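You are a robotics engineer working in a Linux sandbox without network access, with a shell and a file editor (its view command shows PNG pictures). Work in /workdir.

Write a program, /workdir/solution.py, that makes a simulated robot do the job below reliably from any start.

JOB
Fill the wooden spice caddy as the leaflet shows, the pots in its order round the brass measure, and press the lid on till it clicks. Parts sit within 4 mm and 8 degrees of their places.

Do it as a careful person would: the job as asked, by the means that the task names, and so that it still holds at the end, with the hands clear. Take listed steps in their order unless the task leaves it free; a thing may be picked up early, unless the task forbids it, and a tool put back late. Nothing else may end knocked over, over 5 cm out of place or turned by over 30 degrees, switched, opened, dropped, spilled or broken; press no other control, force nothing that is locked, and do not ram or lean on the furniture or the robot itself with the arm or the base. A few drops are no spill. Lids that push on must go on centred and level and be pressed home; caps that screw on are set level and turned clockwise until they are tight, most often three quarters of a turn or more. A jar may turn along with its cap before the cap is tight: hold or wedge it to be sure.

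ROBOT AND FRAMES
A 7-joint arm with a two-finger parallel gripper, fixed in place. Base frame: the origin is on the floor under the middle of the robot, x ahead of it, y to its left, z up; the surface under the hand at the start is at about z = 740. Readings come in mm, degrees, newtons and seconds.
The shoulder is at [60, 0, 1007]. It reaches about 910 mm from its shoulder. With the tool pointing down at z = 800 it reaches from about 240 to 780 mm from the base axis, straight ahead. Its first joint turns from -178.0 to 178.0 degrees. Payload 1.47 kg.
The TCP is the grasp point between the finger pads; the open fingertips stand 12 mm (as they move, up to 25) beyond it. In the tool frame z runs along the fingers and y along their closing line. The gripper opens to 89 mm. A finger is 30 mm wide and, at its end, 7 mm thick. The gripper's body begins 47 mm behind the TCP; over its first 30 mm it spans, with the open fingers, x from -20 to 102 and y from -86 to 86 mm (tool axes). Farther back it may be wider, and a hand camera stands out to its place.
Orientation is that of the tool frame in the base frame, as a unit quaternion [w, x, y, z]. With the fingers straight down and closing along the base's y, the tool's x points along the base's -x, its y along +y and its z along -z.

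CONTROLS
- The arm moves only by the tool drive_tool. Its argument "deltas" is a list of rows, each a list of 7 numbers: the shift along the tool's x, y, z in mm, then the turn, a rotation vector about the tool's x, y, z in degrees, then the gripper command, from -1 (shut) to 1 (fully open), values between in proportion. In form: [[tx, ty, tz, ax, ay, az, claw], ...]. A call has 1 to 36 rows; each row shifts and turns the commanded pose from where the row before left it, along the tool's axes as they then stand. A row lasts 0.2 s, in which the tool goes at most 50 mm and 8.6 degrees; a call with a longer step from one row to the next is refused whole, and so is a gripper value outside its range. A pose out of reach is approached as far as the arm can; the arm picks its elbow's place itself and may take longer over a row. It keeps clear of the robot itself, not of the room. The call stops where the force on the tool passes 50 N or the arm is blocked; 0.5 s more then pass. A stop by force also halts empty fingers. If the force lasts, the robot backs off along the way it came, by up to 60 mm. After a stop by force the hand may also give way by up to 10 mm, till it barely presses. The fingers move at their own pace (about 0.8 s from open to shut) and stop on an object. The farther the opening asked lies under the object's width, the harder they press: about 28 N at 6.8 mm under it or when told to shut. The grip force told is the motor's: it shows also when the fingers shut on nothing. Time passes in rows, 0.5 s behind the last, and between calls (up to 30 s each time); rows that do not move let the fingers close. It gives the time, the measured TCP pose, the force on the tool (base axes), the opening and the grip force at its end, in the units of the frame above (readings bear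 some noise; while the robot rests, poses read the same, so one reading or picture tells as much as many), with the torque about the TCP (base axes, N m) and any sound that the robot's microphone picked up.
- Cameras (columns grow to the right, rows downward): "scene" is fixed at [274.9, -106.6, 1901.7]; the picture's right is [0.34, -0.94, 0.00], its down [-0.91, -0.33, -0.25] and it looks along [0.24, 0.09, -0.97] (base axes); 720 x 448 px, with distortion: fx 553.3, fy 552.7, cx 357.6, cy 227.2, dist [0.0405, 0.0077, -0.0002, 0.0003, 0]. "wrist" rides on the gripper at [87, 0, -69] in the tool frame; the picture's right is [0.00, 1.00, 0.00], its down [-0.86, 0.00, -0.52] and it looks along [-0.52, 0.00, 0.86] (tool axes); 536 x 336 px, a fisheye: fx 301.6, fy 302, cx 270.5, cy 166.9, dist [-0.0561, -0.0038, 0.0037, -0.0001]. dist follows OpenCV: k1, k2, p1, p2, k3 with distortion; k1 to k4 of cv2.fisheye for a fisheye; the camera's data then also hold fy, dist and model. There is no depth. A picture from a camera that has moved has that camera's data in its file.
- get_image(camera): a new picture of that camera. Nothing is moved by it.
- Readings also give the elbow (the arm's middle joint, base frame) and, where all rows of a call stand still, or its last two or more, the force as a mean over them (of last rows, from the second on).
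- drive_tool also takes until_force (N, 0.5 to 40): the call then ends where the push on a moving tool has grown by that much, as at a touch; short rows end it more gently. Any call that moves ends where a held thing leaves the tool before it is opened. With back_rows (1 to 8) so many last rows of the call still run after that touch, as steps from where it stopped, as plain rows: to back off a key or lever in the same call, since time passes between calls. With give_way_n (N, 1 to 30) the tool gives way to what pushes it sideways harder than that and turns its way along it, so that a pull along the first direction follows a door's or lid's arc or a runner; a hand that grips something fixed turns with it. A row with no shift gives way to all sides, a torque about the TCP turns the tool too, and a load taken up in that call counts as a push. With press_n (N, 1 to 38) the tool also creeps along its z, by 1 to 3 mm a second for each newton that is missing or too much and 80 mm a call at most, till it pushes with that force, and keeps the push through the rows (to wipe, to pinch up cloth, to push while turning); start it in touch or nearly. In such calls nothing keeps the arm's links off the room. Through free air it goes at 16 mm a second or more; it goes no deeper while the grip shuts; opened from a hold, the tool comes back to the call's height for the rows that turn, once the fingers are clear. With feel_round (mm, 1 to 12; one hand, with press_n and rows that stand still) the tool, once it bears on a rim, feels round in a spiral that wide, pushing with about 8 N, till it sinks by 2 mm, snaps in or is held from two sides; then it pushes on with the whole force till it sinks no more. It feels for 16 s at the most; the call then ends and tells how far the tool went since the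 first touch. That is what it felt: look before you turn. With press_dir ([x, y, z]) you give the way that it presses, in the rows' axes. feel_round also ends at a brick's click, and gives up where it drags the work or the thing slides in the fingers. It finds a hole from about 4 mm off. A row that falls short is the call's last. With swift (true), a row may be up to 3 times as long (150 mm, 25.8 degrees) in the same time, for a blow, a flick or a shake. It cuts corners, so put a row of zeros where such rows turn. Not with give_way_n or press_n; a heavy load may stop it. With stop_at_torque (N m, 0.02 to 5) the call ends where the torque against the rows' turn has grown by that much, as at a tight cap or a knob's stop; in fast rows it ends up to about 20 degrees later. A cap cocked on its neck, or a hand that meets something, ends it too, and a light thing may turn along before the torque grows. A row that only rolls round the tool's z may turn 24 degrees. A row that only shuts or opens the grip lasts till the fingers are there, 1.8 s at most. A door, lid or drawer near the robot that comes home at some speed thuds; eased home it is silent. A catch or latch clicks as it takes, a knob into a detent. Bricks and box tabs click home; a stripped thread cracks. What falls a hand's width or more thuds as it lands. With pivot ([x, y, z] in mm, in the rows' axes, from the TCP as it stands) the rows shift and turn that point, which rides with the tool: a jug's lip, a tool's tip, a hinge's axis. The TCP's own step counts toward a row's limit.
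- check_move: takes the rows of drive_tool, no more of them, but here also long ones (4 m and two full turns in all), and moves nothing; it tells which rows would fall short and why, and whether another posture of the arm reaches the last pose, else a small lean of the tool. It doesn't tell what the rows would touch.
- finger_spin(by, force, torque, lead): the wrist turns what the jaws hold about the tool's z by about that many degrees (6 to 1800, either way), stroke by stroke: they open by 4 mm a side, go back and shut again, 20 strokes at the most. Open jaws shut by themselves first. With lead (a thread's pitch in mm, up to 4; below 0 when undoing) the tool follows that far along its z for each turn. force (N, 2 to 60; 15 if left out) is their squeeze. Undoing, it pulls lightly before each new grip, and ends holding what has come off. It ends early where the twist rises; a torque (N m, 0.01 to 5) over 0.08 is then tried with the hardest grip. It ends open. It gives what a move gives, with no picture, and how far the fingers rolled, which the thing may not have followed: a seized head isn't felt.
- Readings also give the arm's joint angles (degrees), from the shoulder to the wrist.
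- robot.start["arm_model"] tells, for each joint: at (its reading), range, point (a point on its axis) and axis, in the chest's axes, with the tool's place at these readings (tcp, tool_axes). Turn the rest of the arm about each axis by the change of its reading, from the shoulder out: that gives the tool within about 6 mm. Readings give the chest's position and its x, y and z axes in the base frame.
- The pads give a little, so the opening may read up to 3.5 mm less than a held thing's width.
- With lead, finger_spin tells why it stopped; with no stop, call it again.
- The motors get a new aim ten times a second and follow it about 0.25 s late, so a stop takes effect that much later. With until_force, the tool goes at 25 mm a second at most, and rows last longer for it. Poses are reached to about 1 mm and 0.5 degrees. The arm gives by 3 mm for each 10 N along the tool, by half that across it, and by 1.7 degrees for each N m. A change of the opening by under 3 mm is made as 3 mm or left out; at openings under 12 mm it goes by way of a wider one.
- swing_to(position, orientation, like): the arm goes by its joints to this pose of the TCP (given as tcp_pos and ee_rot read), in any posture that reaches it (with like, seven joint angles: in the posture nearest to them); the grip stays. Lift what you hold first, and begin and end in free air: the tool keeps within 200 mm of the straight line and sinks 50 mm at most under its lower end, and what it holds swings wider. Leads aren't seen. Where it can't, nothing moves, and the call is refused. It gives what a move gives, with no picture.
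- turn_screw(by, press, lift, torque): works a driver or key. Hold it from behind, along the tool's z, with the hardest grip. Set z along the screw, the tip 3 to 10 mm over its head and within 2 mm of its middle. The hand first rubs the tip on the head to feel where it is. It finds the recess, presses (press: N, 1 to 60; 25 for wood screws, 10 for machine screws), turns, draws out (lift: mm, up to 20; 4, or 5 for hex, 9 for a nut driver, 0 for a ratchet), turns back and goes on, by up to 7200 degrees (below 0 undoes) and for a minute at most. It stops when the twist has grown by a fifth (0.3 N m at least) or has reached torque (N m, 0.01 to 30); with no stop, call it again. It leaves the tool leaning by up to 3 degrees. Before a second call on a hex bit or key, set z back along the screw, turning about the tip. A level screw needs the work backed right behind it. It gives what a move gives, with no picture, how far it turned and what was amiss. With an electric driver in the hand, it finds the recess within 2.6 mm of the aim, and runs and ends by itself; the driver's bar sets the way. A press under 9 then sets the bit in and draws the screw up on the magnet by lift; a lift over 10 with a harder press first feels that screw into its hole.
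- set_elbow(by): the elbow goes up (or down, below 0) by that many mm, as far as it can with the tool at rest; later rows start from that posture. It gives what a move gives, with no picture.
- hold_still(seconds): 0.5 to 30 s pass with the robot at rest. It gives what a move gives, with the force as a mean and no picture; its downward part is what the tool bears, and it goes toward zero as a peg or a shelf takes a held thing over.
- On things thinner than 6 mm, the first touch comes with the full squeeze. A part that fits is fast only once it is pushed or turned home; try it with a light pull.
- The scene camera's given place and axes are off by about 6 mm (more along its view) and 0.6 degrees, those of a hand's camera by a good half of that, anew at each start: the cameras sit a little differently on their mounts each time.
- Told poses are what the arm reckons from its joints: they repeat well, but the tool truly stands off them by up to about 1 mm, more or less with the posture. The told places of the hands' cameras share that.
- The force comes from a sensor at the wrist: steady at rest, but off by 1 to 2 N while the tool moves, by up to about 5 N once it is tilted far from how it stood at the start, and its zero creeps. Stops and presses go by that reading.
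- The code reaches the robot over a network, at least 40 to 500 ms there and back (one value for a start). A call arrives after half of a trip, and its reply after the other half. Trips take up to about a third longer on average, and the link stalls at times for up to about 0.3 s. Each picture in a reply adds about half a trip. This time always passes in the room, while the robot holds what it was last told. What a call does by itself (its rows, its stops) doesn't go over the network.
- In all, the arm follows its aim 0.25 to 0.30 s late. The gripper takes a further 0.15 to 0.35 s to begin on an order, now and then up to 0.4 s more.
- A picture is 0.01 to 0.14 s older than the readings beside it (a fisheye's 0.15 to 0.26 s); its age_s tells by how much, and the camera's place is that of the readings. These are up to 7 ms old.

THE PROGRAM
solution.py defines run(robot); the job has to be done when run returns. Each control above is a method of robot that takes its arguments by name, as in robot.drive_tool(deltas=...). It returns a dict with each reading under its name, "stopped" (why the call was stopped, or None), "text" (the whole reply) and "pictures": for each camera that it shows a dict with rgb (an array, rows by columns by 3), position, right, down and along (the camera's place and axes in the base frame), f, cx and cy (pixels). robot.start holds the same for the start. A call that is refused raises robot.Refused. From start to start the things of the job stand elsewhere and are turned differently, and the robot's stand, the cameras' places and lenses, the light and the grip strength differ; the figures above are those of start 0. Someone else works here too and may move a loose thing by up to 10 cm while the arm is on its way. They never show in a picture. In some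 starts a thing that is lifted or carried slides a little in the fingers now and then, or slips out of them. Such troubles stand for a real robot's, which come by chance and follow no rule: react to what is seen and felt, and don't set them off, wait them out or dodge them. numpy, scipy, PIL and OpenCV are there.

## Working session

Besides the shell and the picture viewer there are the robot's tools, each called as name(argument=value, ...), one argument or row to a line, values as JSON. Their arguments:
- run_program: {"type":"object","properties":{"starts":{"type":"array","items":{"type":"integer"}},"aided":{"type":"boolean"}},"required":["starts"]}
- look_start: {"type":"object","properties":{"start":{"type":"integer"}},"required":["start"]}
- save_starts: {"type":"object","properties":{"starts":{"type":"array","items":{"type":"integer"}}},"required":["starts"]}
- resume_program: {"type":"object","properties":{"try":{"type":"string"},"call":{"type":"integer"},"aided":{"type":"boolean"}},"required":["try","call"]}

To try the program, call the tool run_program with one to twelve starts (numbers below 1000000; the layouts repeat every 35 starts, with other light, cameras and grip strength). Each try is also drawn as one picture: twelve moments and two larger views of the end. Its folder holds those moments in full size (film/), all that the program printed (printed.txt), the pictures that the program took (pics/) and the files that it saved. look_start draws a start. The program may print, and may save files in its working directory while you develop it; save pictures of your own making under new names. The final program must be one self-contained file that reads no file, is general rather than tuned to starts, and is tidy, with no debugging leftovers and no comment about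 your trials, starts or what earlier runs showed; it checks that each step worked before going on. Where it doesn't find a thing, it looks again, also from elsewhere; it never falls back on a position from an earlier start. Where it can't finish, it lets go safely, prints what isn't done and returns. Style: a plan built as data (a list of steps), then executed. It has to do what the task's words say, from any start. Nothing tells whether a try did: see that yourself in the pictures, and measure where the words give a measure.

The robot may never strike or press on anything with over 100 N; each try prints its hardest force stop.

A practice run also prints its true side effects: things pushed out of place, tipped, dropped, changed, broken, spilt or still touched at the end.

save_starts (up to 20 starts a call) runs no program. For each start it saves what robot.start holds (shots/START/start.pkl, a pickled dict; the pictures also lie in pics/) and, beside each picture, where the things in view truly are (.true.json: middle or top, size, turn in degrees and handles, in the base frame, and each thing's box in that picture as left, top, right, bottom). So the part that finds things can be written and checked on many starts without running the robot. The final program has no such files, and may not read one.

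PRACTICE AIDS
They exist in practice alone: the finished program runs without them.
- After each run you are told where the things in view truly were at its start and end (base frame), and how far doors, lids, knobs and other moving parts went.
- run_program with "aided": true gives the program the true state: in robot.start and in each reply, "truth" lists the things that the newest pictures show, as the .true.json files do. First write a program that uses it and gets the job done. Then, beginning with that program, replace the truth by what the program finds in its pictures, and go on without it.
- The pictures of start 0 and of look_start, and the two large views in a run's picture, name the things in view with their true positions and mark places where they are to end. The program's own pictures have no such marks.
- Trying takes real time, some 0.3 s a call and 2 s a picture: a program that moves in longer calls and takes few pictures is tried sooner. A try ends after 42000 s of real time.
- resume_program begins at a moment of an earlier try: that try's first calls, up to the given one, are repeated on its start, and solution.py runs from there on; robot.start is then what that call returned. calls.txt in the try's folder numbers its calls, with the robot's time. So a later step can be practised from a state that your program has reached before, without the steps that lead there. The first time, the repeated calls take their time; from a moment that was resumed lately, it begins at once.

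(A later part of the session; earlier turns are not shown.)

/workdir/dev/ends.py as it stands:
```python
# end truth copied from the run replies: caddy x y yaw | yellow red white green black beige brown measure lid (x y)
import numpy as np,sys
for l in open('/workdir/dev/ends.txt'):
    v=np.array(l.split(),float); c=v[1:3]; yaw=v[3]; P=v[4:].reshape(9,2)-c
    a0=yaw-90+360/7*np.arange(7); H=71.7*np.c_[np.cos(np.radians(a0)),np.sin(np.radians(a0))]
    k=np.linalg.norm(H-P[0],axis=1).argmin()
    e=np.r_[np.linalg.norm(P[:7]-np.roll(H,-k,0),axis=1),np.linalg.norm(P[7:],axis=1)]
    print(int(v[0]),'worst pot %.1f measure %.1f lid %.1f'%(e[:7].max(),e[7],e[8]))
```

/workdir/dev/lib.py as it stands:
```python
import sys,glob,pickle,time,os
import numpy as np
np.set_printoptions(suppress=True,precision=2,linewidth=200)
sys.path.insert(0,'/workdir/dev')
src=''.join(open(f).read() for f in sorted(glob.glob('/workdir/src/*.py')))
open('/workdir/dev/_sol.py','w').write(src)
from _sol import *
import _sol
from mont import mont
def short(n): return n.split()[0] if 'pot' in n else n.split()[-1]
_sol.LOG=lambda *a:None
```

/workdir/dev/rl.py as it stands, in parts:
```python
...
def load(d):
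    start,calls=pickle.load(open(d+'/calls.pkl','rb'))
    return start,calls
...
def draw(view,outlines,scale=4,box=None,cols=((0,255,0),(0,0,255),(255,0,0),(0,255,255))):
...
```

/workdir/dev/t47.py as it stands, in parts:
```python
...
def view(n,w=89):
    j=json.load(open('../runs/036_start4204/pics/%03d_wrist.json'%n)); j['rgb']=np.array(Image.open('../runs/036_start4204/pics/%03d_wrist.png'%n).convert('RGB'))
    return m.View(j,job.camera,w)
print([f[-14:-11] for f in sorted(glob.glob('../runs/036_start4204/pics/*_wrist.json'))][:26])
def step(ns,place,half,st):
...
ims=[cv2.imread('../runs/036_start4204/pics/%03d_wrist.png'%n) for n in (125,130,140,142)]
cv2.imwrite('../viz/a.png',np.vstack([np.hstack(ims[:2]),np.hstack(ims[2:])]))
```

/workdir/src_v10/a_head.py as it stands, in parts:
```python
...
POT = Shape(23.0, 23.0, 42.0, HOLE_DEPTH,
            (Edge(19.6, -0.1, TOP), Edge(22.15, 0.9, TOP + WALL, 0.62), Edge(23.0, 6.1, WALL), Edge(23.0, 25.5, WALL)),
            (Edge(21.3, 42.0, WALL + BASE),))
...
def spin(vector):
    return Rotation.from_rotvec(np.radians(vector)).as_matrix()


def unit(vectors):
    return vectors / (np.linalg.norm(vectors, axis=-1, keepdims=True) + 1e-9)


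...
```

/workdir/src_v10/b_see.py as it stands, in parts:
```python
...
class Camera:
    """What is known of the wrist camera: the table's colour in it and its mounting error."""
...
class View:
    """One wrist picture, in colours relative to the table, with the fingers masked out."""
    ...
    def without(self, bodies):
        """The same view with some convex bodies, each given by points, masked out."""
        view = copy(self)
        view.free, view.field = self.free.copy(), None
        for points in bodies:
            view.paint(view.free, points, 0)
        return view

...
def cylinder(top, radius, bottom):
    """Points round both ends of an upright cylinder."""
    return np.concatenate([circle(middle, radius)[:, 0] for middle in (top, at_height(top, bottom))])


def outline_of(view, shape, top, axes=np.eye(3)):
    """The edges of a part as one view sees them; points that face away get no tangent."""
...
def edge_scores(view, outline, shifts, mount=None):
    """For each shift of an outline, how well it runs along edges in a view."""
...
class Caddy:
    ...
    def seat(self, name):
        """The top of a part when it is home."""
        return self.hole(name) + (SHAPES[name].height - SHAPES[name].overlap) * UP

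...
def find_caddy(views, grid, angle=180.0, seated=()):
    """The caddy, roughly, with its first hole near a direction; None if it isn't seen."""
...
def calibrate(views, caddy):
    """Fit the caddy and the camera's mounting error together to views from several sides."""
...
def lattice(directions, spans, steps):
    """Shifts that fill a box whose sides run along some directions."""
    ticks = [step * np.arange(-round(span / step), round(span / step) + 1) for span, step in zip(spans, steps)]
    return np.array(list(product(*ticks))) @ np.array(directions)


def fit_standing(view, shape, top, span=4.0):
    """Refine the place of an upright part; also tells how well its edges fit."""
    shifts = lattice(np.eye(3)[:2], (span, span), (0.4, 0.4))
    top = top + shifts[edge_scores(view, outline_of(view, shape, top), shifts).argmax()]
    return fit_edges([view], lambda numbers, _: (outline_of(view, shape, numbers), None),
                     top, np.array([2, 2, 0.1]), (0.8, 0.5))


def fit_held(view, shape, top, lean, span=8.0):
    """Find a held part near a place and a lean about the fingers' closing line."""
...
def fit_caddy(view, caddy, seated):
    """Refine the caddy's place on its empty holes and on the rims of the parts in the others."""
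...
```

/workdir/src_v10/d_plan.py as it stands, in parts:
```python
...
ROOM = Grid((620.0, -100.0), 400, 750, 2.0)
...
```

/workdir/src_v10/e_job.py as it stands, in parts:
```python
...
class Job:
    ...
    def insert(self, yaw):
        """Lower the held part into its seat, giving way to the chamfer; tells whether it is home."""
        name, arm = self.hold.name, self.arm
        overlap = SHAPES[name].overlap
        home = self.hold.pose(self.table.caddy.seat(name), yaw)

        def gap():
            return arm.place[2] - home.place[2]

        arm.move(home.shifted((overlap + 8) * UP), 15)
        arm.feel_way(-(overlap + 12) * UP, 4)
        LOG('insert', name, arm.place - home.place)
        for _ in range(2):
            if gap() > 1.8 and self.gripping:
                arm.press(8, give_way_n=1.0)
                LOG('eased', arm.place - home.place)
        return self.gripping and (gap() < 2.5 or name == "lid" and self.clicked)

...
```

View /workdir/viz/a.png

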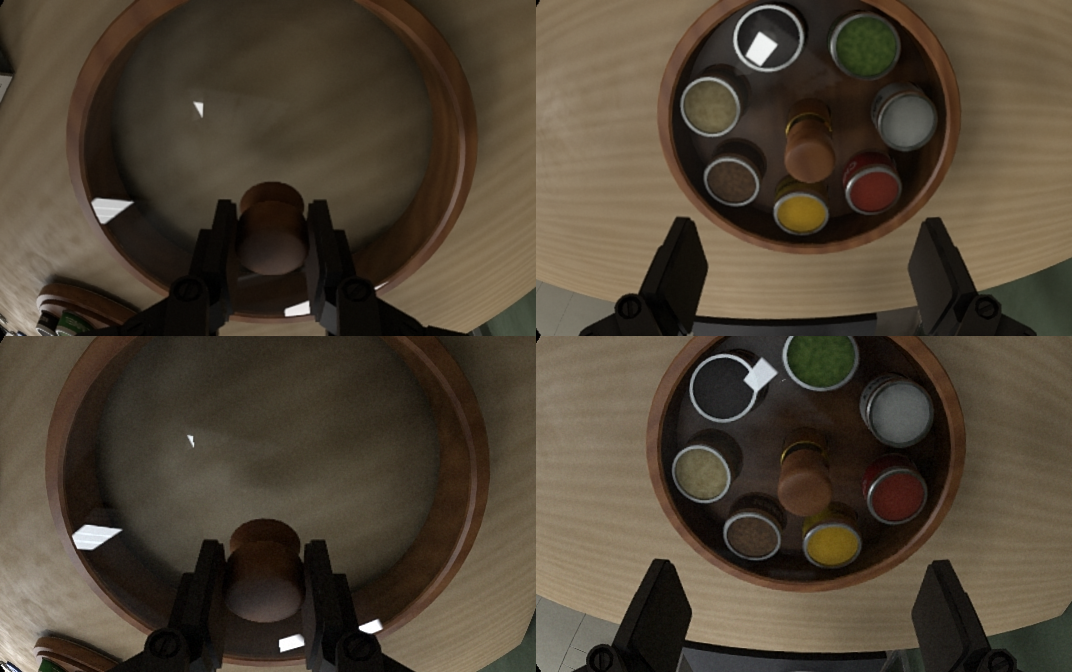

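```bash
cd /workdir && python3 - <<'EOF'
import cv2,numpy as np
ims=[cv2.imread('runs/040_start5283/pics/%03d_wrist.png'%n) for n in (114,117,136,169)]
cv2.imwrite('viz/a.png',np.vstack([np.hstack(ims[:2]),np.hstack(ims[2:])]))
EOF
grep -n get_image runs/040_start5283/calls.txt | sed -n 26,36p | tr '\n' ' '; echo; sed -n 84,112p runs/040_start5283/calls.txt | tr '\n' ';'
```

```text
84:84 154.2 s get_image 86:86 157.3 s get_image 91:91 166.5 s get_image 94:94 172.6 s get_image 102:102 186.4 s get_image 110:110 200.1 s get_image 123:123 228.7 s get_image 125:125 230.7 s get_image 127:127 236.3 s get_image 129:129 240.8 s get_image 131:131 244.3 s get_image 
84 154.2 s get_image;85 157.2 s drive_tool;86 157.3 s get_image;87 159.1 s drive_tool;88 160.3 s drive_tool;89 164.2 s drive_tool;90 166.3 s drive_tool;91 166.5 s get_image;92 168.7 s drive_tool;93 172.4 s drive_tool;94 172.6 s get_image;95 175.0 s drive_tool;96 177.6 s drive_tool;97 179.8 s drive_tool;98 182.1 s drive_tool;99 184.0 s drive_tool;100 185.2 s drive_tool;101 186.2 s drive_tool;102 186.4 s get_image;103 188.8 s drive_tool;104 191.2 s drive_tool;105 193.5 s drive_tool;106 195.8 s drive_tool;107 197.6 s drive_tool;108 198.8 s drive_tool;109 199.9 s drive_tool;110 200.1 s get_image;111 202.5 s drive_tool;112 205.0 s drive_tool;
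```

View /workdir/viz/a.png

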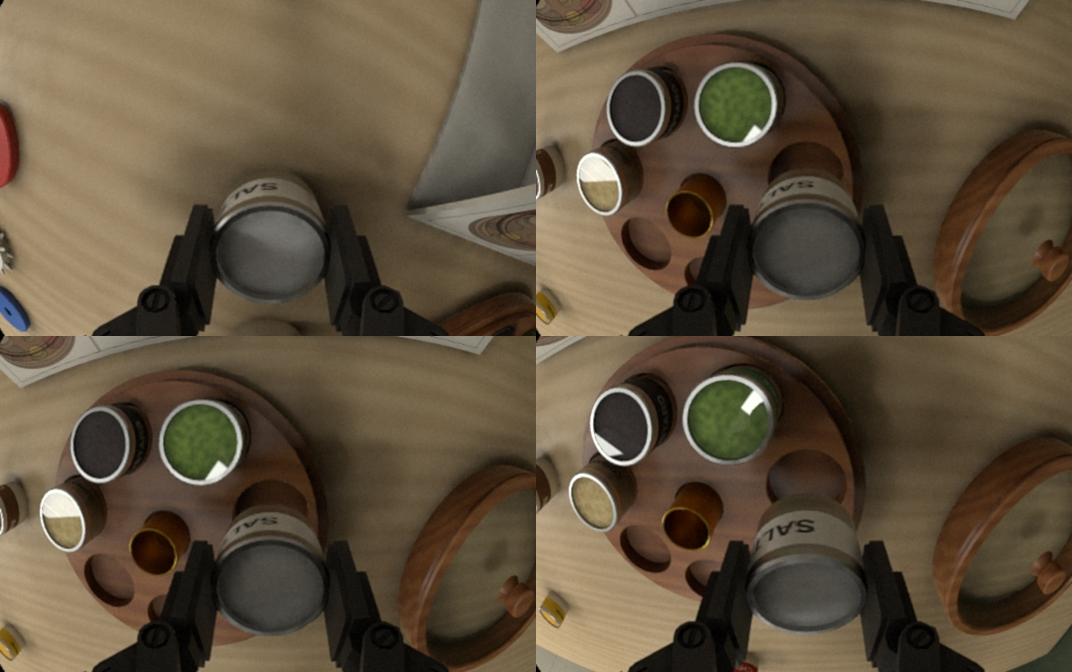

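```bash
cd /workdir/dev && cat > t48.py <<'EOF'
from rl import *
import json,cv2
from PIL import Image
D='../runs/040_start5283/pics/'
cam=Camera()
def view(n,w=89):
    j=json.load(open(D+'%03d_wrist.json'%n)); j['rgb']=np.array(Image.open(D+'%03d_wrist.png'%n).convert('RGB')); return View(j,cam,w)
N=[int(f[-14:-11]) for f in sorted(glob.glob(D+'*_wrist.json'))][1:]
V=[view(n) for n in N[:9]]
rough=find_caddy(V[:1],ROOM); caddy,cam.mount,s=calibrate(V[5:9]+V[3:5],rough); print(caddy,cam.mount,s)
v=view(114,45.6); top,s=fit_standing(v,POT,np.array([763,276,caddy.top[2]+8])); held=(top-v.tcp)@v.tool_axes
tilt0=np.degrees(np.arccos(-v.tool_axes[2,2])); print('grip',top,s,held,tilt0)
print('  as held fit',[np.round(x,2) for x in fit_held(v,POT,top,0.)])
ims=[draw(v,[outline_of(v,POT,top)],3,220)]
for n in (117,126,136):
    v=view(n,45.6); e=v.tcp+v.tool_axes@held; tilt=np.degrees(np.arccos(-v.tool_axes[2,2]))
    t,l,s=fit_held(v,POT,e,tilt-tilt0)
    c,cs=fit_caddy(v.without([cylinder(t,24,t[2]-42)]),caddy,['measure','beige','black','green'])
    print(n,'tool tilt %.1f'%tilt,'shift',(t-e)@v.tool_axes,'lean %.1f support %.2f'%(l,s),'top-seat',(t-c.seat('white'))[:2],'caddy',c.top-caddy.top,round(cs,2))
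    cl=v.tool_axes[:,1]
    best=[]
    for a in np.arange(-21,22,3.):
        sight=unit(e-v.place); sh=lattice([sight,np.cross(sight,cl),cl],(8,8,.6),(1.5,.5,.6)); sc=edge_scores(v,outline_of(v,POT,e,spin(a*cl)),sh); best.append('%d:%.2f'%(a,sc.max()))
    print('   ',' '.join(best))
    ims.append(draw(v,[outline_of(v,POT,t,spin(l*cl))],3,220))
cv2.imwrite('../viz/a.png',np.hstack(ims[:3]))
EOF
python3 t48.py
```

```text
Caddy(top=array([651.74,  46.46, 773.95]), angle=np.float64(175.40884401481117)) [ 1.07 -0.35  2.93 -0.02 -0.31  0.2 ] 0.83887927798627
grip [762.45 276.27 781.99] 0.7193835918525153 [ 2.51 -0.03  6.83] 15.276127334693287
  as held fit [array([762.64, 276.29, 782.45]), np.float64(0.12), np.float64(0.74)]
117 tool tilt 15.0 shift [-0.24  0.15  1.8 ] lean -0.1 support 0.71 top-seat [-1.21 -0.19] caddy [-0.13  0.02 -0.24] 0.81
    -21:0.42 -18:0.43 -15:0.46 -12:0.47 -9:0.47 -6:0.48 -3:0.50 0:0.57 3:0.44 6:0.43 9:0.38 12:0.34 15:0.29 18:0.26 21:0.25
126 tool tilt 15.1 shift [-0.32  0.05  1.7 ] lean 0.5 support 0.70 top-seat [0.08 0.06] caddy [-0.71  0.04 -0.18] 0.8
    -21:0.41 -18:0.42 -15:0.46 -12:0.46 -9:0.46 -6:0.46 -3:0.49 0:0.57 3:0.46 6:0.43 9:0.37 12:0.35 15:0.30 18:0.26 21:0.25
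136 tool tilt 14.9 shift [-0.26  0.19  1.58] lean 0.5 support 0.73 top-seat [-0.03  0.23] caddy [-1.17 -0.08 -0.21] 0.8
    -21:0.40 -18:0.43 -15:0.46 -12:0.47 -9:0.47 -6:0.48 -3:0.51 0:0.59 3:0.48 6:0.44 9:0.38 12:0.36 15:0.30 18:0.27 21:0.25
```

View /workdir/viz/a.png

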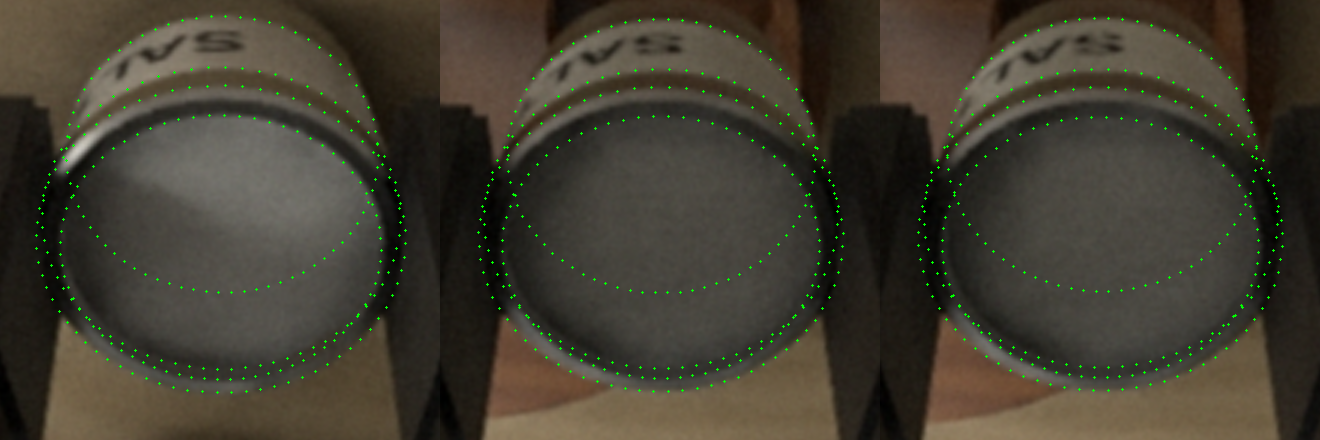

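```bash
cd /workdir && cat > solution.py <<'EOF'
def run(robot):
    print(robot.start["tcp_pos"], robot.start["wrist_force"], robot.start["gripper_width"])
    robot.get_image(camera="wrist")
EOF
```

```text
(no output)
```

resume_program(
  try="040_start5283",
  call=98,
)

```text
start 5283: the program ran to its end; ended at 182 s after 1 calls; force stops 0; side effects: mb salt is still touched; picture: runs/041_start5283/film.png
truly, at the start (base frame, mm): round wooden spice caddy middle [652.0, 46.0, 757.0], turned -94.0 degrees; yellow turmeric pot middle [465.0, 381.0, 761.0], turned -113.0 degrees; red chilli pot middle [394.0, 72.0, 761.0], turned -11.0 degrees; white salt pot middle [763.0, 276.0, 761.0], turned 49.0 degrees; green fennel pot middle [656.0, 367.0, 761.0], turned -106.0 degrees; black mustard pot middle [574.0, 303.0, 761.0], turned 101.0 degrees; beige coriander pot middle [460.0, 210.0, 761.0], turned 4.0 degrees; brown cumin pot middle [673.0, 243.0, 761.0], turned -164.0 degrees; brass measure middle [436.0, 0.0, 760.0], turned 139.0 degrees; wooden window lid middle [580.0, -244.0, 777.0], turned 99.0 degrees
truly, at the end (base frame, mm): round wooden spice caddy middle [652.0, 46.0, 757.0], turned -94.0 degrees; yellow turmeric pot middle [465.0, 381.0, 761.0], turned -113.0 degrees; red chilli pot middle [394.0, 72.0, 761.0], turned -11.0 degrees; white salt pot middle [663.0, -24.0, 781.0], turned 25.0 degrees; green fennel pot middle [714.0, 10.0, 781.0], turned -92.0 degrees; black mustard pot middle [718.0, 73.0, 781.0], turned 66.0 degrees; beige coriander pot middle [672.0, 115.0, 781.0], turned -13.0 degrees; brown cumin pot middle [673.0, 243.0, 761.0], turned -164.0 degrees; brass measure middle [651.0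, 47.0, 780.0], turned 148.0 degrees; wooden window lid middle [580.0, -244.0, 777.0], turned 99.0 degrees; spice caddy leaflet middle [884.0, 0.0, 873.0], turned -90.0 degrees
[659.5, -24.2, 809.9] [1.1, 0.0, 7.9] 45.2
```

```bash
cd /workdir && python3 - <<'EOF'
p='src/e_job.py'; s=open(p).read()
old='(gap() < 2.5 or name == "lid" and self.clicked)'
assert old in s; s=s.replace(old,'(gap() < 0.35 * overlap or name == "lid" and self.clicked)')
open(p,'w').write(s)
EOF
python3 dev/build.py && cp solution.py solution_v11.py && rm -rf src_v11 && cp -r src src_v11 && md5sum solution.py && diff solution_v10.py solution.py; mv dev/ends.txt dev/ends_v10.txt
```

```text
feeacd4dc1bd65d4b50985fd6efa9912  solution.py
1523c1523
<         return self.gripping and (gap() < 2.5 or name == "lid" and self.clicked)
---
>         return self.gripping and (gap() < 0.35 * overlap or name == "lid" and self.clicked)
```

run_program(
  starts=[6300,6301,6302,6303,6304,6305,6306,6307,6308,6309,6310,6311],
)

```text
start 6300: the program ran to its end; ended at 564 s after 274 calls; force stops 0; side effects: none; picture: runs/042_start6300/film.png
truly, at the start (base frame, mm): round wooden spice caddy middle [646.0, -7.0, 757.0], turned -86.0 degrees; yellow turmeric pot middle [786.0, 342.0, 761.0], turned 13.0 degrees; red chilli pot middle [347.0, 250.0, 761.0], turned -86.0 degrees; white salt pot middle [724.0, 170.0, 761.0], turned -53.0 degrees; green fennel pot middle [692.0, 329.0, 761.0], turned -34.0 degrees; black mustard pot middle [587.0, 157.0, 761.0], turned 62.0 degrees; beige coriander pot middle [455.0, 273.0, 761.0], turned 22.0 degrees; brown cumin pot middle [594.0, 326.0, 761.0], turned -131.0 degrees; brass measure middle [459.0, -11.0, 760.0], turned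 -170.0 degrees; wooden window lid middle [588.0, -334.0, 777.0], turned -59.0 degrees; blue guide ring middle [545.0, 480.0, 745.0], turned -134.0 degrees; white studded wheel middle [555.0, 570.0, 747.0], turned 107.0 degrees
truly, at the end (base frame, mm): round wooden spice caddy middle [646.0, -7.0, 757.0], turned -86.0 degrees; yellow turmeric pot middle [575.0, -12.0, 781.0], turned -81.0 degrees; red chilli pot middle [606.0, -65.0, 781.0], turned -133.0 degrees; white salt pot middle [668.0, -76.0, 781.0], turned -84.0 degrees; green fennel pot middle [714.0, -32.0, 781.0], turned -110.0 degrees; black mustard pot middle [709.0, 30.0, 781.0], turned 75.0 degrees; beige coriander pot middle [658.0, 64.0, 781.0], turned -7.0 degrees; brown cumin pot middle [597.0, 47.0, 781.0], turned -158.0 degrees; brass measure middle [647.0, -7.0, 780.0], turned -170.0 degrees; wooden window lid middle [646.0, -7.0, 803.0], turned -27.0 degrees; spice caddy leaflet middle [877.0, -5.0, 873.0], turned -91.0 degrees
seat the black pot: a move was stopped in row 8: the held thing left the tool
seat the yellow pot: a move was stopped in row 7: the held thing left the tool
seat the yellow pot: the yellow pot stands differently than planned for
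The caddy is filled and its lid has clicked home.

start 6301: the program ran to its end; ended at 352 s after 203 calls; force stops 0; side effects: none; picture: runs/042_start6301/film.png
truly, at the start (base frame, mm): round wooden spice caddy middle [597.0, 110.0, 757.0], turned -90.0 degrees; yellow turmeric pot middle [523.0, 335.0, 761.0], turned -177.0 degrees; red chilli pot middle [587.0, 312.0, 761.0], turned 0.0 degrees; white salt pot middle [869.0, 322.0, 761.0], turned -156.0 degrees; green fennel pot middle [786.0, 337.0, 761.0], turned 47.0 degrees; black mustard pot middle [404.0, 91.0, 761.0], turned -107.0 degrees; beige coriander pot middle [374.0, 181.0, 761.0], turned 158.0 degrees; brown cumin pot middle [674.0, 307.0, 761.0], turned 111.0 degrees; brass measure middle [418.0, -137.0, 760.0], turned -12.0 degrees; wooden window lid middle [651.0, -136.0, 777.0], turned 89.0 degrees
truly, at the end (base frame, mm): round wooden spice caddy middle [597.0, 110.0, 757.0], turned -90.0 degrees; yellow turmeric pot middle [526.0, 111.0, 781.0], turned -140.0 degrees; red chilli pot middle [552.0, 55.0, 781.0], turned -19.0 degrees; white salt pot middle [612.0, 40.0, 781.0], turned -166.0 degrees; green fennel pot middle [662.0, 77.0, 781.0], turned 70.0 degrees; black mustard pot middle [662.0, 141.0, 781.0], turned -119.0 degrees; beige coriander pot middle [614.0, 180.0, 781.0], turned 146.0 degrees; brown cumin pot middle [553.0, 168.0, 781.0], turned 103.0 degrees; brass measure middle [597.0, 110.0, 780.0], turned 19.0 degrees; wooden window lid middle [597.0, 110.0, 804.0], turned 113.0 degrees; spice caddy leaflet middle [884.0, 50.0, 873.0], turned -90.0 degrees
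seat the white pot: the fingers missed the white pot
seat the white pot: the white pot stands differently than planned for
The caddy is filled and its lid has clicked home.

start 6302: the program ran to its end; ended at 350 s after 186 calls; force stops 0; side effects: none; picture: runs/042_start6302/film.png
truly, at the start (base frame, mm): round wooden spice caddy middle [652.0, -1.0, 757.0], turned -93.0 degrees; yellow turmeric pot middle [542.0, 323.0, 761.0], turned -110.0 degrees; red chilli pot middle [479.0, 83.0, 761.0], turned 166.0 degrees; white salt pot middle [727.0, 203.0, 761.0], turned 106.0 degrees; green fennel pot middle [809.0, 248.0, 761.0], turned -162.0 degrees; black mustard pot middle [572.0, 166.0, 761.0], turned 111.0 degrees; beige coriander pot middle [415.0, -1.0, 761.0], turned 98.0 degrees; brown cumin pot middle [645.0, 203.0, 761.0], turned -179.0 degrees; brass measure middle [443.0, -111.0, 760.0], turned 29.0 degrees; wooden window lid middle [594.0, -330.0, 777.0], turned -102.0 degrees
truly, at the end (base frame, mm): round wooden spice caddy middle [652.0, -1.0, 757.0], turned -93.0 degrees; yellow turmeric pot middle [578.0, 2.0, 781.0], turned -68.0 degrees; red chilli pot middle [603.0, -55.0, 781.0], turned 148.0 degrees; white salt pot middle [663.0, -71.0, 781.0], turned 87.0 degrees; green fennel pot middle [714.0, -35.0, 781.0], turned -134.0 degrees; black mustard pot middle [717.0, 27.0, 781.0], turned 90.0 degrees; beige coriander pot middle [670.0, 68.0, 781.0], turned 113.0 degrees; brown cumin pot middle [609.0, 57.0, 781.0], turned 168.0 degrees; brass measure middle [651.0, -1.0, 780.0], turned 44.0 degrees; wooden window lid middle [651.0, -1.0, 804.0], turned -71.0 degrees; spice caddy leaflet middle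 [884.0, -50.0, 873.0], turned -90.0 degrees
seat the beige pot: the fingers missed the beige pot
seat the beige pot: the beige pot stands differently than planned for
The caddy is filled and its lid has clicked home.

start 6303: the program ran to its end; ended at 410 s after 197 calls; force stops 0; side effects: none; picture: runs/042_start6303/film.png
truly, at the start (base frame, mm): round wooden spice caddy middle [700.0, -51.0, 757.0], turned -97.0 degrees; yellow turmeric pot middle [563.0, 207.0, 761.0], turned -33.0 degrees; red chilli pot middle [726.0, 139.0, 761.0], turned 117.0 degrees; white salt pot middle [873.0, 258.0, 761.0], turned -130.0 degrees; green fennel pot middle [716.0, 239.0, 761.0], turned 64.0 degrees; black mustard pot middle [440.0, 21.0, 761.0], turned -105.0 degrees; beige coriander pot middle [651.0, 150.0, 761.0], turned -169.0 degrees; brown cumin pot middle [435.0, -86.0, 761.0], turned -175.0 degrees; brass measure middle [565.0, -216.0, 760.0], turned -58.0 degrees; wooden window lid middle [709.0, -386.0, 777.0], turned 179.0 degrees
truly, at the end (base frame, mm): round wooden spice caddy middle [700.0, -51.0, 757.0], turned -97.0 degrees; yellow turmeric pot middle [629.0, -43.0, 781.0], turned 16.0 degrees; red chilli pot middle [649.0, -102.0, 781.0], turned 95.0 degrees; white salt pot middle [707.0, -123.0, 781.0], turned -159.0 degrees; green fennel pot middle [760.0, -90.0, 781.0], turned -13.0 degrees; black mustard pot middle [768.0, -28.0, 781.0], turned -116.0 degrees; beige coriander pot middle [724.0, 16.0, 781.0], turned -150.0 degrees; brown cumin pot middle [662.0, 9.0, 781.0], turned -161.0 degrees; brass measure middle [699.0, -52.0, 780.0], turned -40.0 degrees; wooden window lid middle [700.0, -51.0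, 804.0], turned -155.0 degrees; spice caddy leaflet middle [934.0, -100.0, 873.0], turned -90.0 degrees
seat the beige pot: the fingers met something on the way to the beige pot
seat the beige pot: the beige pot stands differently than planned for
The caddy is filled and its lid has clicked home.

start 6304: the program ran to its end; ended at 333 s after 188 calls; force stops 0; side effects: none; picture: runs/042_start6304/film.png
truly, at the start (base frame, mm): round wooden spice caddy middle [675.0, 20.0, 757.0], turned -90.0 degrees; yellow turmeric pot middle [641.0, 355.0, 761.0], turned -59.0 degrees; red chilli pot middle [446.0, 283.0, 761.0], turned -36.0 degrees; white salt pot middle [822.0, 259.0, 761.0], turned -96.0 degrees; green fennel pot middle [733.0, 176.0, 761.0], turned 6.0 degrees; black mustard pot middle [514.0, 91.0, 761.0], turned -23.0 degrees; beige coriander pot middle [570.0, 224.0, 761.0], turned -178.0 degrees; brown cumin pot middle [731.0, 333.0, 761.0], turned -26.0 degrees; brass measure middle [528.0, -18.0, 760.0], turned -26.0 degrees; wooden window lid middle [601.0, -247.0, 777.0], turned -71.0 degrees
truly, at the end (base frame, mm): round wooden spice caddy middle [675.0, 20.0, 757.0], turned -90.0 degrees; yellow turmeric pot middle [602.0, 20.0, 781.0], turned -14.0 degrees; red chilli pot middle [629.0, -36.0, 781.0], turned -76.0 degrees; white salt pot middle [690.0, -50.0, 781.0], turned -115.0 degrees; green fennel pot middle [739.0, -11.0, 781.0], turned -60.0 degrees; black mustard pot middle [739.0, 51.0, 781.0], turned -35.0 degrees; beige coriander pot middle [690.0, 90.0, 781.0], turned 167.0 degrees; brown cumin pot middle [629.0, 76.0, 781.0], turned -45.0 degrees; brass measure middle [674.0, 20.0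, 780.0], turned -22.0 degrees; wooden window lid middle [675.0, 20.0, 803.0], turned -45.0 degrees; spice caddy leaflet middle [915.0, -72.0, 873.0], turned -88.0 degrees
The caddy is filled and its lid has clicked home.

start 6305: the program ran to its end; ended at 379 s after 186 calls; force stops 0; side effects: none; picture: runs/042_start6305/film.png
truly, at the start (base frame, mm): round wooden spice caddy middle [694.0, 7.0, 757.0], turned -84.0 degrees; yellow turmeric pot middle [610.0, 182.0, 761.0], turned 164.0 degrees; red chilli pot middle [504.0, 153.0, 761.0], turned 175.0 degrees; white salt pot middle [825.0, 283.0, 761.0], turned -118.0 degrees; green fennel pot middle [719.0, 230.0, 761.0], turned 7.0 degrees; black mustard pot middle [473.0, -72.0, 761.0], turned 71.0 degrees; beige coriander pot middle [658.0, 338.0, 761.0], turned 4.0 degrees; brown cumin pot middle [593.0, 257.0, 761.0], turned 157.0 degrees; brass measure middle [469.0, -179.0, 760.0], turned -49.0 degrees; wooden window lid middle [692.0, -287.0, 777.0], turned 89.0 degrees
truly, at the end (base frame, mm): round wooden spice caddy middle [694.0, 7.0, 757.0], turned -84.0 degrees; yellow turmeric pot middle [623.0, -1.0, 781.0], turned 75.0 degrees; red chilli pot middle [656.0, -54.0, 781.0], turned 151.0 degrees; white salt pot middle [717.0, -61.0, 781.0], turned -132.0 degrees; green fennel pot middle [762.0, -17.0, 781.0], turned -59.0 degrees; black mustard pot middle [755.0, 44.0, 781.0], turned 84.0 degrees; beige coriander pot middle [703.0, 78.0, 781.0], turned -19.0 degrees; brown cumin pot middle [644.0, 58.0, 781.0], turned 147.0 degrees; brass measure middle [695.0, 6.0, 780.0], turned -26.0 degrees; wooden window lid middle [694.0, 7.0, 804.0], turned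 114.0 degrees; spice caddy leaflet middle [934.0, 0.0, 873.0], turned -90.0 degrees
The caddy is filled and its lid has clicked home.

start 6306: the program ran to its end; ended at 411 s after 230 calls; force stops 0; side effects: none; picture: runs/042_start6306/film.png
truly, at the start (base frame, mm): round wooden spice caddy middle [675.0, 70.0, 757.0], turned -90.0 degrees; yellow turmeric pot middle [580.0, 323.0, 761.0], turned 2.0 degrees; red chilli pot middle [534.0, 231.0, 761.0], turned -148.0 degrees; white salt pot middle [665.0, 357.0, 761.0], turned -153.0 degrees; green fennel pot middle [699.0, 245.0, 761.0], turned 43.0 degrees; black mustard pot middle [459.0, 76.0, 761.0], turned 14.0 degrees; beige coriander pot middle [489.0, 406.0, 761.0], turned 20.0 degrees; brown cumin pot middle [823.0, 346.0, 761.0], turned 169.0 degrees; brass measure middle [499.0, -7.0, 760.0], turned -173.0 degrees; wooden window lid middle [613.0, -218.0, 777.0], turned -175.0 degrees
truly, at the end (base frame, mm): round wooden spice caddy middle [675.0, 70.0, 757.0], turned -90.0 degrees; yellow turmeric pot middle [604.0, 71.0, 781.0], turned 47.0 degrees; red chilli pot middle [630.0, 15.0, 781.0], turned -173.0 degrees; white salt pot middle [691.0, 1.0, 781.0], turned 153.0 degrees; green fennel pot middle [740.0, 40.0, 781.0], turned 71.0 degrees; black mustard pot middle [740.0, 102.0, 781.0], turned 10.0 degrees; beige coriander pot middle [691.0, 142.0, 781.0], turned -10.0 degrees; brown cumin pot middle [631.0, 128.0, 781.0], turned 157.0 degrees; brass measure middle [676.0, 71.0, 780.0], turned -166.0 degrees; wooden window lid middle [675.0, 71.0, 804.0], turned -147.0 degrees; spice caddy leaflet middle [928.0, 32.0, 873.0], turned -90.0 degrees
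seat the white pot: a move was stopped in row 6: the held thing left the tool
seat the white pot: a move was stopped in row 6: the held thing left the tool
The caddy is filled and its lid has clicked home.

start 6307: the program ran to its end; ended at 420 s after 207 calls; force stops 0; side effects: none; picture: runs/042_start6307/film.png
truly, at the start (base frame, mm): round wooden spice caddy middle [615.0, -382.0, 757.0], turned -91.0 degrees; yellow turmeric pot middle [739.0, -120.0, 761.0], turned 153.0 degrees; red chilli pot middle [447.0, -402.0, 761.0], turned -100.0 degrees; white salt pot middle [873.0, -93.0, 761.0], turned -74.0 degrees; green fennel pot middle [736.0, -13.0, 761.0], turned -38.0 degrees; black mustard pot middle [414.0, -276.0, 761.0], turned -158.0 degrees; beige coriander pot middle [691.0, -219.0, 761.0], turned 113.0 degrees; brown cumin pot middle [533.0, -138.0, 761.0], turned 52.0 degrees; brass measure middle [410.0, -485.0, 760.0], turned -41.0 degrees; wooden window lid middle [606.0, -667.0, 777.0], turned 60.0 degrees
truly, at the end (base frame, mm): round wooden spice caddy middle [615.0, -382.0, 757.0], turned -91.0 degrees; yellow turmeric pot middle [544.0, -382.0, 781.0], turned 85.0 degrees; red chilli pot middle [570.0, -439.0, 781.0], turned -94.0 degrees; white salt pot middle [630.0, -452.0, 781.0], turned -70.0 degrees; green fennel pot middle [681.0, -415.0, 781.0], turned -91.0 degrees; black mustard pot middle [681.0, -352.0, 781.0], turned -150.0 degrees; beige coriander pot middle [633.0, -313.0, 781.0], turned 104.0 degrees; brown cumin pot middle [572.0, -326.0, 781.0], turned 40.0 degrees; brass measure middle [616.0, -383.0, 780.0], turned -21.0 degrees; wooden window lid middle [616.0, -382.0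, 804.0], turned 77.0 degrees; spice caddy leaflet middle [884.0, -400.0, 873.0], turned -90.0 degrees
The caddy is filled and its lid has clicked home.

start 6308: the program ran to its end; ended at 545 s after 275 calls; force stops 0; side effects: none; picture: runs/042_start6308/film.png
truly, at the start (base frame, mm): round wooden spice caddy middle [639.0, 8.0, 757.0], turned -100.0 degrees; yellow turmeric pot middle [619.0, 204.0, 761.0], turned -126.0 degrees; red chilli pot middle [469.0, 327.0, 761.0], turned 150.0 degrees; white salt pot middle [742.0, 339.0, 761.0], turned -12.0 degrees; green fennel pot middle [709.0, 216.0, 761.0], turned -21.0 degrees; black mustard pot middle [476.0, 189.0, 761.0], turned 87.0 degrees; beige coriander pot middle [412.0, -48.0, 761.0], turned -159.0 degrees; brown cumin pot middle [391.0, 43.0, 761.0], turned 113.0 degrees; brass measure middle [370.0, 119.0, 760.0], turned 64.0 degrees; wooden window lid middle [568.0, -334.0, 777.0], turned -3.0 degrees; blue guide ring middle [545.0, 480.0, 745.0], turned -134.0 degrees
truly, at the end (base frame, mm): round wooden spice caddy middle [639.0, 8.0, 757.0], turned -100.0 degrees; yellow turmeric pot middle [568.0, 20.0, 781.0], turned -79.0 degrees; red chilli pot middle [583.0, -40.0, 781.0], turned 104.0 degrees; white salt pot middle [643.0, -64.0, 781.0], turned -44.0 degrees; green fennel pot middle [697.0, -35.0, 781.0], turned -111.0 degrees; black mustard pot middle [708.0, 27.0, 781.0], turned 55.0 degrees; beige coriander pot middle [666.0, 74.0, 781.0], turned -144.0 degrees; brown cumin pot middle [605.0, 71.0, 781.0], turned 114.0 degrees; brass measure middle [639.0, 7.0, 780.0], turned 43.0 degrees; wooden window lid middle [639.0, 8.0, 804.0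], turned 28.0 degrees; spice caddy leaflet middle [884.0, 0.0, 873.0], turned -90.0 degrees
seat the green pot: a move was stopped in row 7: the held thing left the tool
seat the green pot: a move was stopped in row 7: the held thing left the tool
The caddy is filled and its lid has clicked home.

start 6309: the program ran to its end; ended at 527 s after 286 calls; force stops 0; side effects: none; picture: runs/042_start6309/film.png
truly, at the start (base frame, mm): round wooden spice caddy middle [636.0, -326.0, 757.0], turned -82.0 degrees; yellow turmeric pot middle [521.0, -11.0, 761.0], turned -74.0 degrees; red chilli pot middle [715.0, 37.0, 761.0], turned -89.0 degrees; white salt pot middle [876.0, -49.0, 761.0], turned -127.0 degrees; green fennel pot middle [714.0, -133.0, 761.0], turned -26.0 degrees; black mustard pot middle [500.0, -137.0, 761.0], turned -48.0 degrees; beige coriander pot middle [619.0, -21.0, 761.0], turned 46.0 degrees; brown cumin pot middle [394.0, -62.0, 761.0], turned -31.0 degrees; brass measure middle [454.0, -383.0, 760.0], turned 154.0 degrees; wooden window lid middle [588.0, -628.0, 777.0], turned 10.0 degrees; blue guide ring middle [545.0, 180.0, 745.0], turned -134.0 degrees; white studded wheel middle [635.0, 180.0, 747.0], turned 141.0 degrees; white studded wheel middle [555.0, 270.0, 747.0], turned 107.0 degrees; black spacer middle [640.0, 270.0, 745.0], turned 158.0 degrees; red guide ring middle [730.0, 170.0, 745.0], turned 90.0 degrees; beech handle middle [715.0, 265.0, 776.0], turned 90.0 degrees
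truly, at the end (base frame, mm): round wooden spice caddy middle [636.0, -326.0, 757.0], turned -82.0 degrees; yellow turmeric pot middle [564.0, -336.0, 781.0], turned -155.0 degrees; red chilli pot middle [598.0, -388.0, 781.0], turned -128.0 degrees; white salt pot middle [661.0, -394.0, 781.0], turned -92.0 degrees; green fennel pot middle [704.0, -348.0, 781.0], turned -58.0 degrees; black mustard pot middle [695.0, -287.0, 781.0], turned -55.0 degrees; beige coriander pot middle [642.0, -254.0, 781.0], turned 47.0 degrees; brown cumin pot middle [583.0, -277.0, 781.0], turned -39.0 degrees; brass measure middle [635.0, -327.0, 780.0], turned 68.0 degrees; wooden window lid middle [636.0, -326.0, 804.0], turned 31.0 degrees; spice caddy leaflet middle [877.0, -326.0, 873.0], turned -91.0 degrees
seat the measure: a move was stopped in row 7: the held thing left the tool
seat the beige pot: a move was stopped in row 9: the held thing left the tool
seat the yellow pot: a move was stopped in row 9: the held thing left the tool
The caddy is filled and its lid has clicked home.

start 6310: the program ran to its end; ended at 374 s after 190 calls; force stops 0; side effects: none; picture: runs/042_start6310/film.png
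truly, at the start (base frame, mm): round wooden spice caddy middle [709.0, -34.0, 757.0], turned -90.0 degrees; yellow turmeric pot middle [736.0, 160.0, 761.0], turned 111.0 degrees; red chilli pot middle [497.0, 94.0, 761.0], turned -83.0 degrees; white salt pot middle [844.0, 235.0, 761.0], turned 93.0 degrees; green fennel pot middle [569.0, 303.0, 761.0], turned -1.0 degrees; black mustard pot middle [436.0, -37.0, 761.0], turned -165.0 degrees; beige coriander pot middle [663.0, 264.0, 761.0], turned -75.0 degrees; brown cumin pot middle [616.0, 160.0, 761.0], turned 103.0 degrees; brass measure middle [526.0, -92.0, 760.0], turned -165.0 degrees; wooden window lid middle [696.0, -310.0, 777.0], turned 95.0 degrees; blue guide ring middle [595.0, 430.0, 745.0], turned -134.0 degrees; white studded wheel middle [685.0, 430.0, 747.0], turned 141.0 degrees; white studded wheel middle [605.0, 520.0, 747.0], turned 107.0 degrees; red guide ring middle [780.0, 420.0, 745.0], turned 90.0 degrees; black spacer middle [690.0, 520.0, 745.0], turned 158.0 degrees
truly, at the end (base frame, mm): round wooden spice caddy middle [709.0, -34.0, 757.0], turned -90.0 degrees; yellow turmeric pot middle [638.0, -33.0, 781.0], turned 20.0 degrees; red chilli pot middle [665.0, -89.0, 781.0], turned -104.0 degrees; white salt pot middle [725.0, -104.0, 781.0], turned 73.0 degrees; green fennel pot middle [774.0, -65.0, 781.0], turned -82.0 degrees; black mustard pot middle [774.0, -3.0, 781.0], turned -160.0 degrees; beige coriander pot middle [726.0, 36.0, 781.0], turned -95.0 degrees; brown cumin pot middle [665.0, 22.0, 781.0], turned 89.0 degrees; brass measure middle [708.0, -34.0, 780.0], turned -156.0 degrees; wooden window lid middle [709.0, -34.0, 804.0], turned 118.0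 degrees; spice caddy leaflet middle [934.0, -50.0, 873.0], turned -90.0 degrees
The caddy is filled and its lid has clicked home.

start 6311: the program ran to its end; ended at 328 s after 173 calls; force stops 0; side effects: none; picture: runs/042_start6311/film.png
truly, at the start (base frame, mm): round wooden spice caddy middle [699.0, -236.0, 757.0], turned -90.0 degrees; yellow turmeric pot middle [618.0, -29.0, 761.0], turned 127.0 degrees; red chilli pot middle [463.0, 41.0, 761.0], turned 86.0 degrees; white salt pot middle [719.0, 30.0, 761.0], turned 123.0 degrees; green fennel pot middle [457.0, -117.0, 761.0], turned 18.0 degrees; black mustard pot middle [846.0, 45.0, 761.0], turned -134.0 degrees; beige coriander pot middle [760.0, 137.0, 761.0], turned -70.0 degrees; brown cumin pot middle [545.0, 81.0, 761.0], turned -64.0 degrees; brass measure middle [497.0, -446.0, 760.0], turned 168.0 degrees; wooden window lid middle [667.0, -489.0, 777.0], turned -90.0 degrees; blue guide ring middle [595.0, 230.0, 745.0], turned -134.0 degrees
truly, at the end (base frame, mm): round wooden spice caddy middle [699.0, -236.0, 757.0], turned -90.0 degrees; yellow turmeric pot middle [626.0, -235.0, 781.0], turned 53.0 degrees; red chilli pot middle [653.0, -292.0, 781.0], turned 55.0 degrees; white salt pot middle [713.0, -306.0, 781.0], turned 120.0 degrees; green fennel pot middle [763.0, -268.0, 781.0], turned -22.0 degrees; black mustard pot middle [763.0, -205.0, 781.0], turned -153.0 degrees; beige coriander pot middle [714.0, -165.0, 781.0], turned -95.0 degrees; brown cumin pot middle [653.0, -180.0, 781.0], turned -90.0 degrees; brass measure middle [698.0, -237.0, 780.0], turned -166.0 degrees; wooden window lid middle [699.0, -236.0, 804.0],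 turned -72.0 degrees; spice caddy leaflet middle [926.0, -228.0, 873.0], turned -92.0 degrees
The caddy is filled and its lid has clicked home.
```

```bash
cd /workdir && cat > dev/ends.txt <<'EOF'
6300 646 -7 -86 575 -12 606 -65 668 -76 714 -32 709 30 658 64 597 47 647 -7 646 -7
6301 597 110 -90 526 111 552 55 612 40 662 77 662 141 614 180 553 168 597 110 597 110
6302 652 -1 -93 578 2 603 -55 663 -71 714 -35 717 27 670 68 609 57 651 -1 651 -1
6303 700 -51 -97 629 -43 649 -102 707 -123 760 -90 768 -28 724 16 662 9 699 -52 700 -51
6304 675 20 -90 602 20 629 -36 690 -50 739 -11 739 51 690 90 629 76 674 20 675 20
6305 694 7 -84 623 -1 656 -54 717 -61 762 -17 755 44 703 78 644 58 695 6 694 7
6306 675 70 -90 604 71 630 15 691 1 740 40 740 102 691 142 631 128 676 71 675 71
6307 615 -382 -91 544 -382 570 -439 630 -452 681 -415 681 -352 633 -313 572 -326 616 -383 616 -382
6308 639 8 -100 568 20 583 -40 643 -64 697 -35 708 27 666 74 605 71 639 7 639 8
6309 636 -326 -82 564 -336 598 -388 661 -394 704 -348 695 -287 642 -254 583 -277 635 -327 636 -326
6310 709 -34 -90 638 -33 665 -89 725 -104 774 -65 774 -3 726 36 665 22 708 -34 709 -34
6311 699 -236 -90 626 -235 653 -292 713 -306 763 -268 763 -205 714 -165 653 -180 698 -237 699 -236
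EOF
python3 dev/ends.py; cat runs/042_*/printed.txt | sed 's/^[^:]*: //; s/row [0-9]*/row N/; s/the [a-z]* pot/POT/' | sort | uniq -c; md5sum solution.py
```

```text
6300 worst pot 2.1 measure 1.0 lid 0.0
6301 worst pot 2.1 measure 0.0 lid 0.0
6302 worst pot 2.5 measure 1.0 lid 1.0
6303 worst pot 1.2 measure 1.4 lid 0.0
6304 worst pot 1.3 measure 1.0 lid 0.0
6305 worst pot 0.8 measure 1.4 lid 0.0
6306 worst pot 2.1 measure 1.4 lid 1.0
6307 worst pot 2.1 measure 1.4 lid 1.0
6308 worst pot 2.3 measure 1.0 lid 0.0
6309 worst pot 1.6 measure 1.4 lid 0.0
6310 worst pot 1.3 measure 1.0 lid 0.0
6311 worst pot 2.0 measure 1.4 lid 0.0
      4 POT stands differently than planned for
     12 The caddy is filled and its lid has clicked home.
      9 a move was stopped in row N: the held thing left the tool
      1 the fingers met something on the way to POT
      2 the fingers missed POT
feeacd4dc1bd65d4b50985fd6efa9912  solution.py
```

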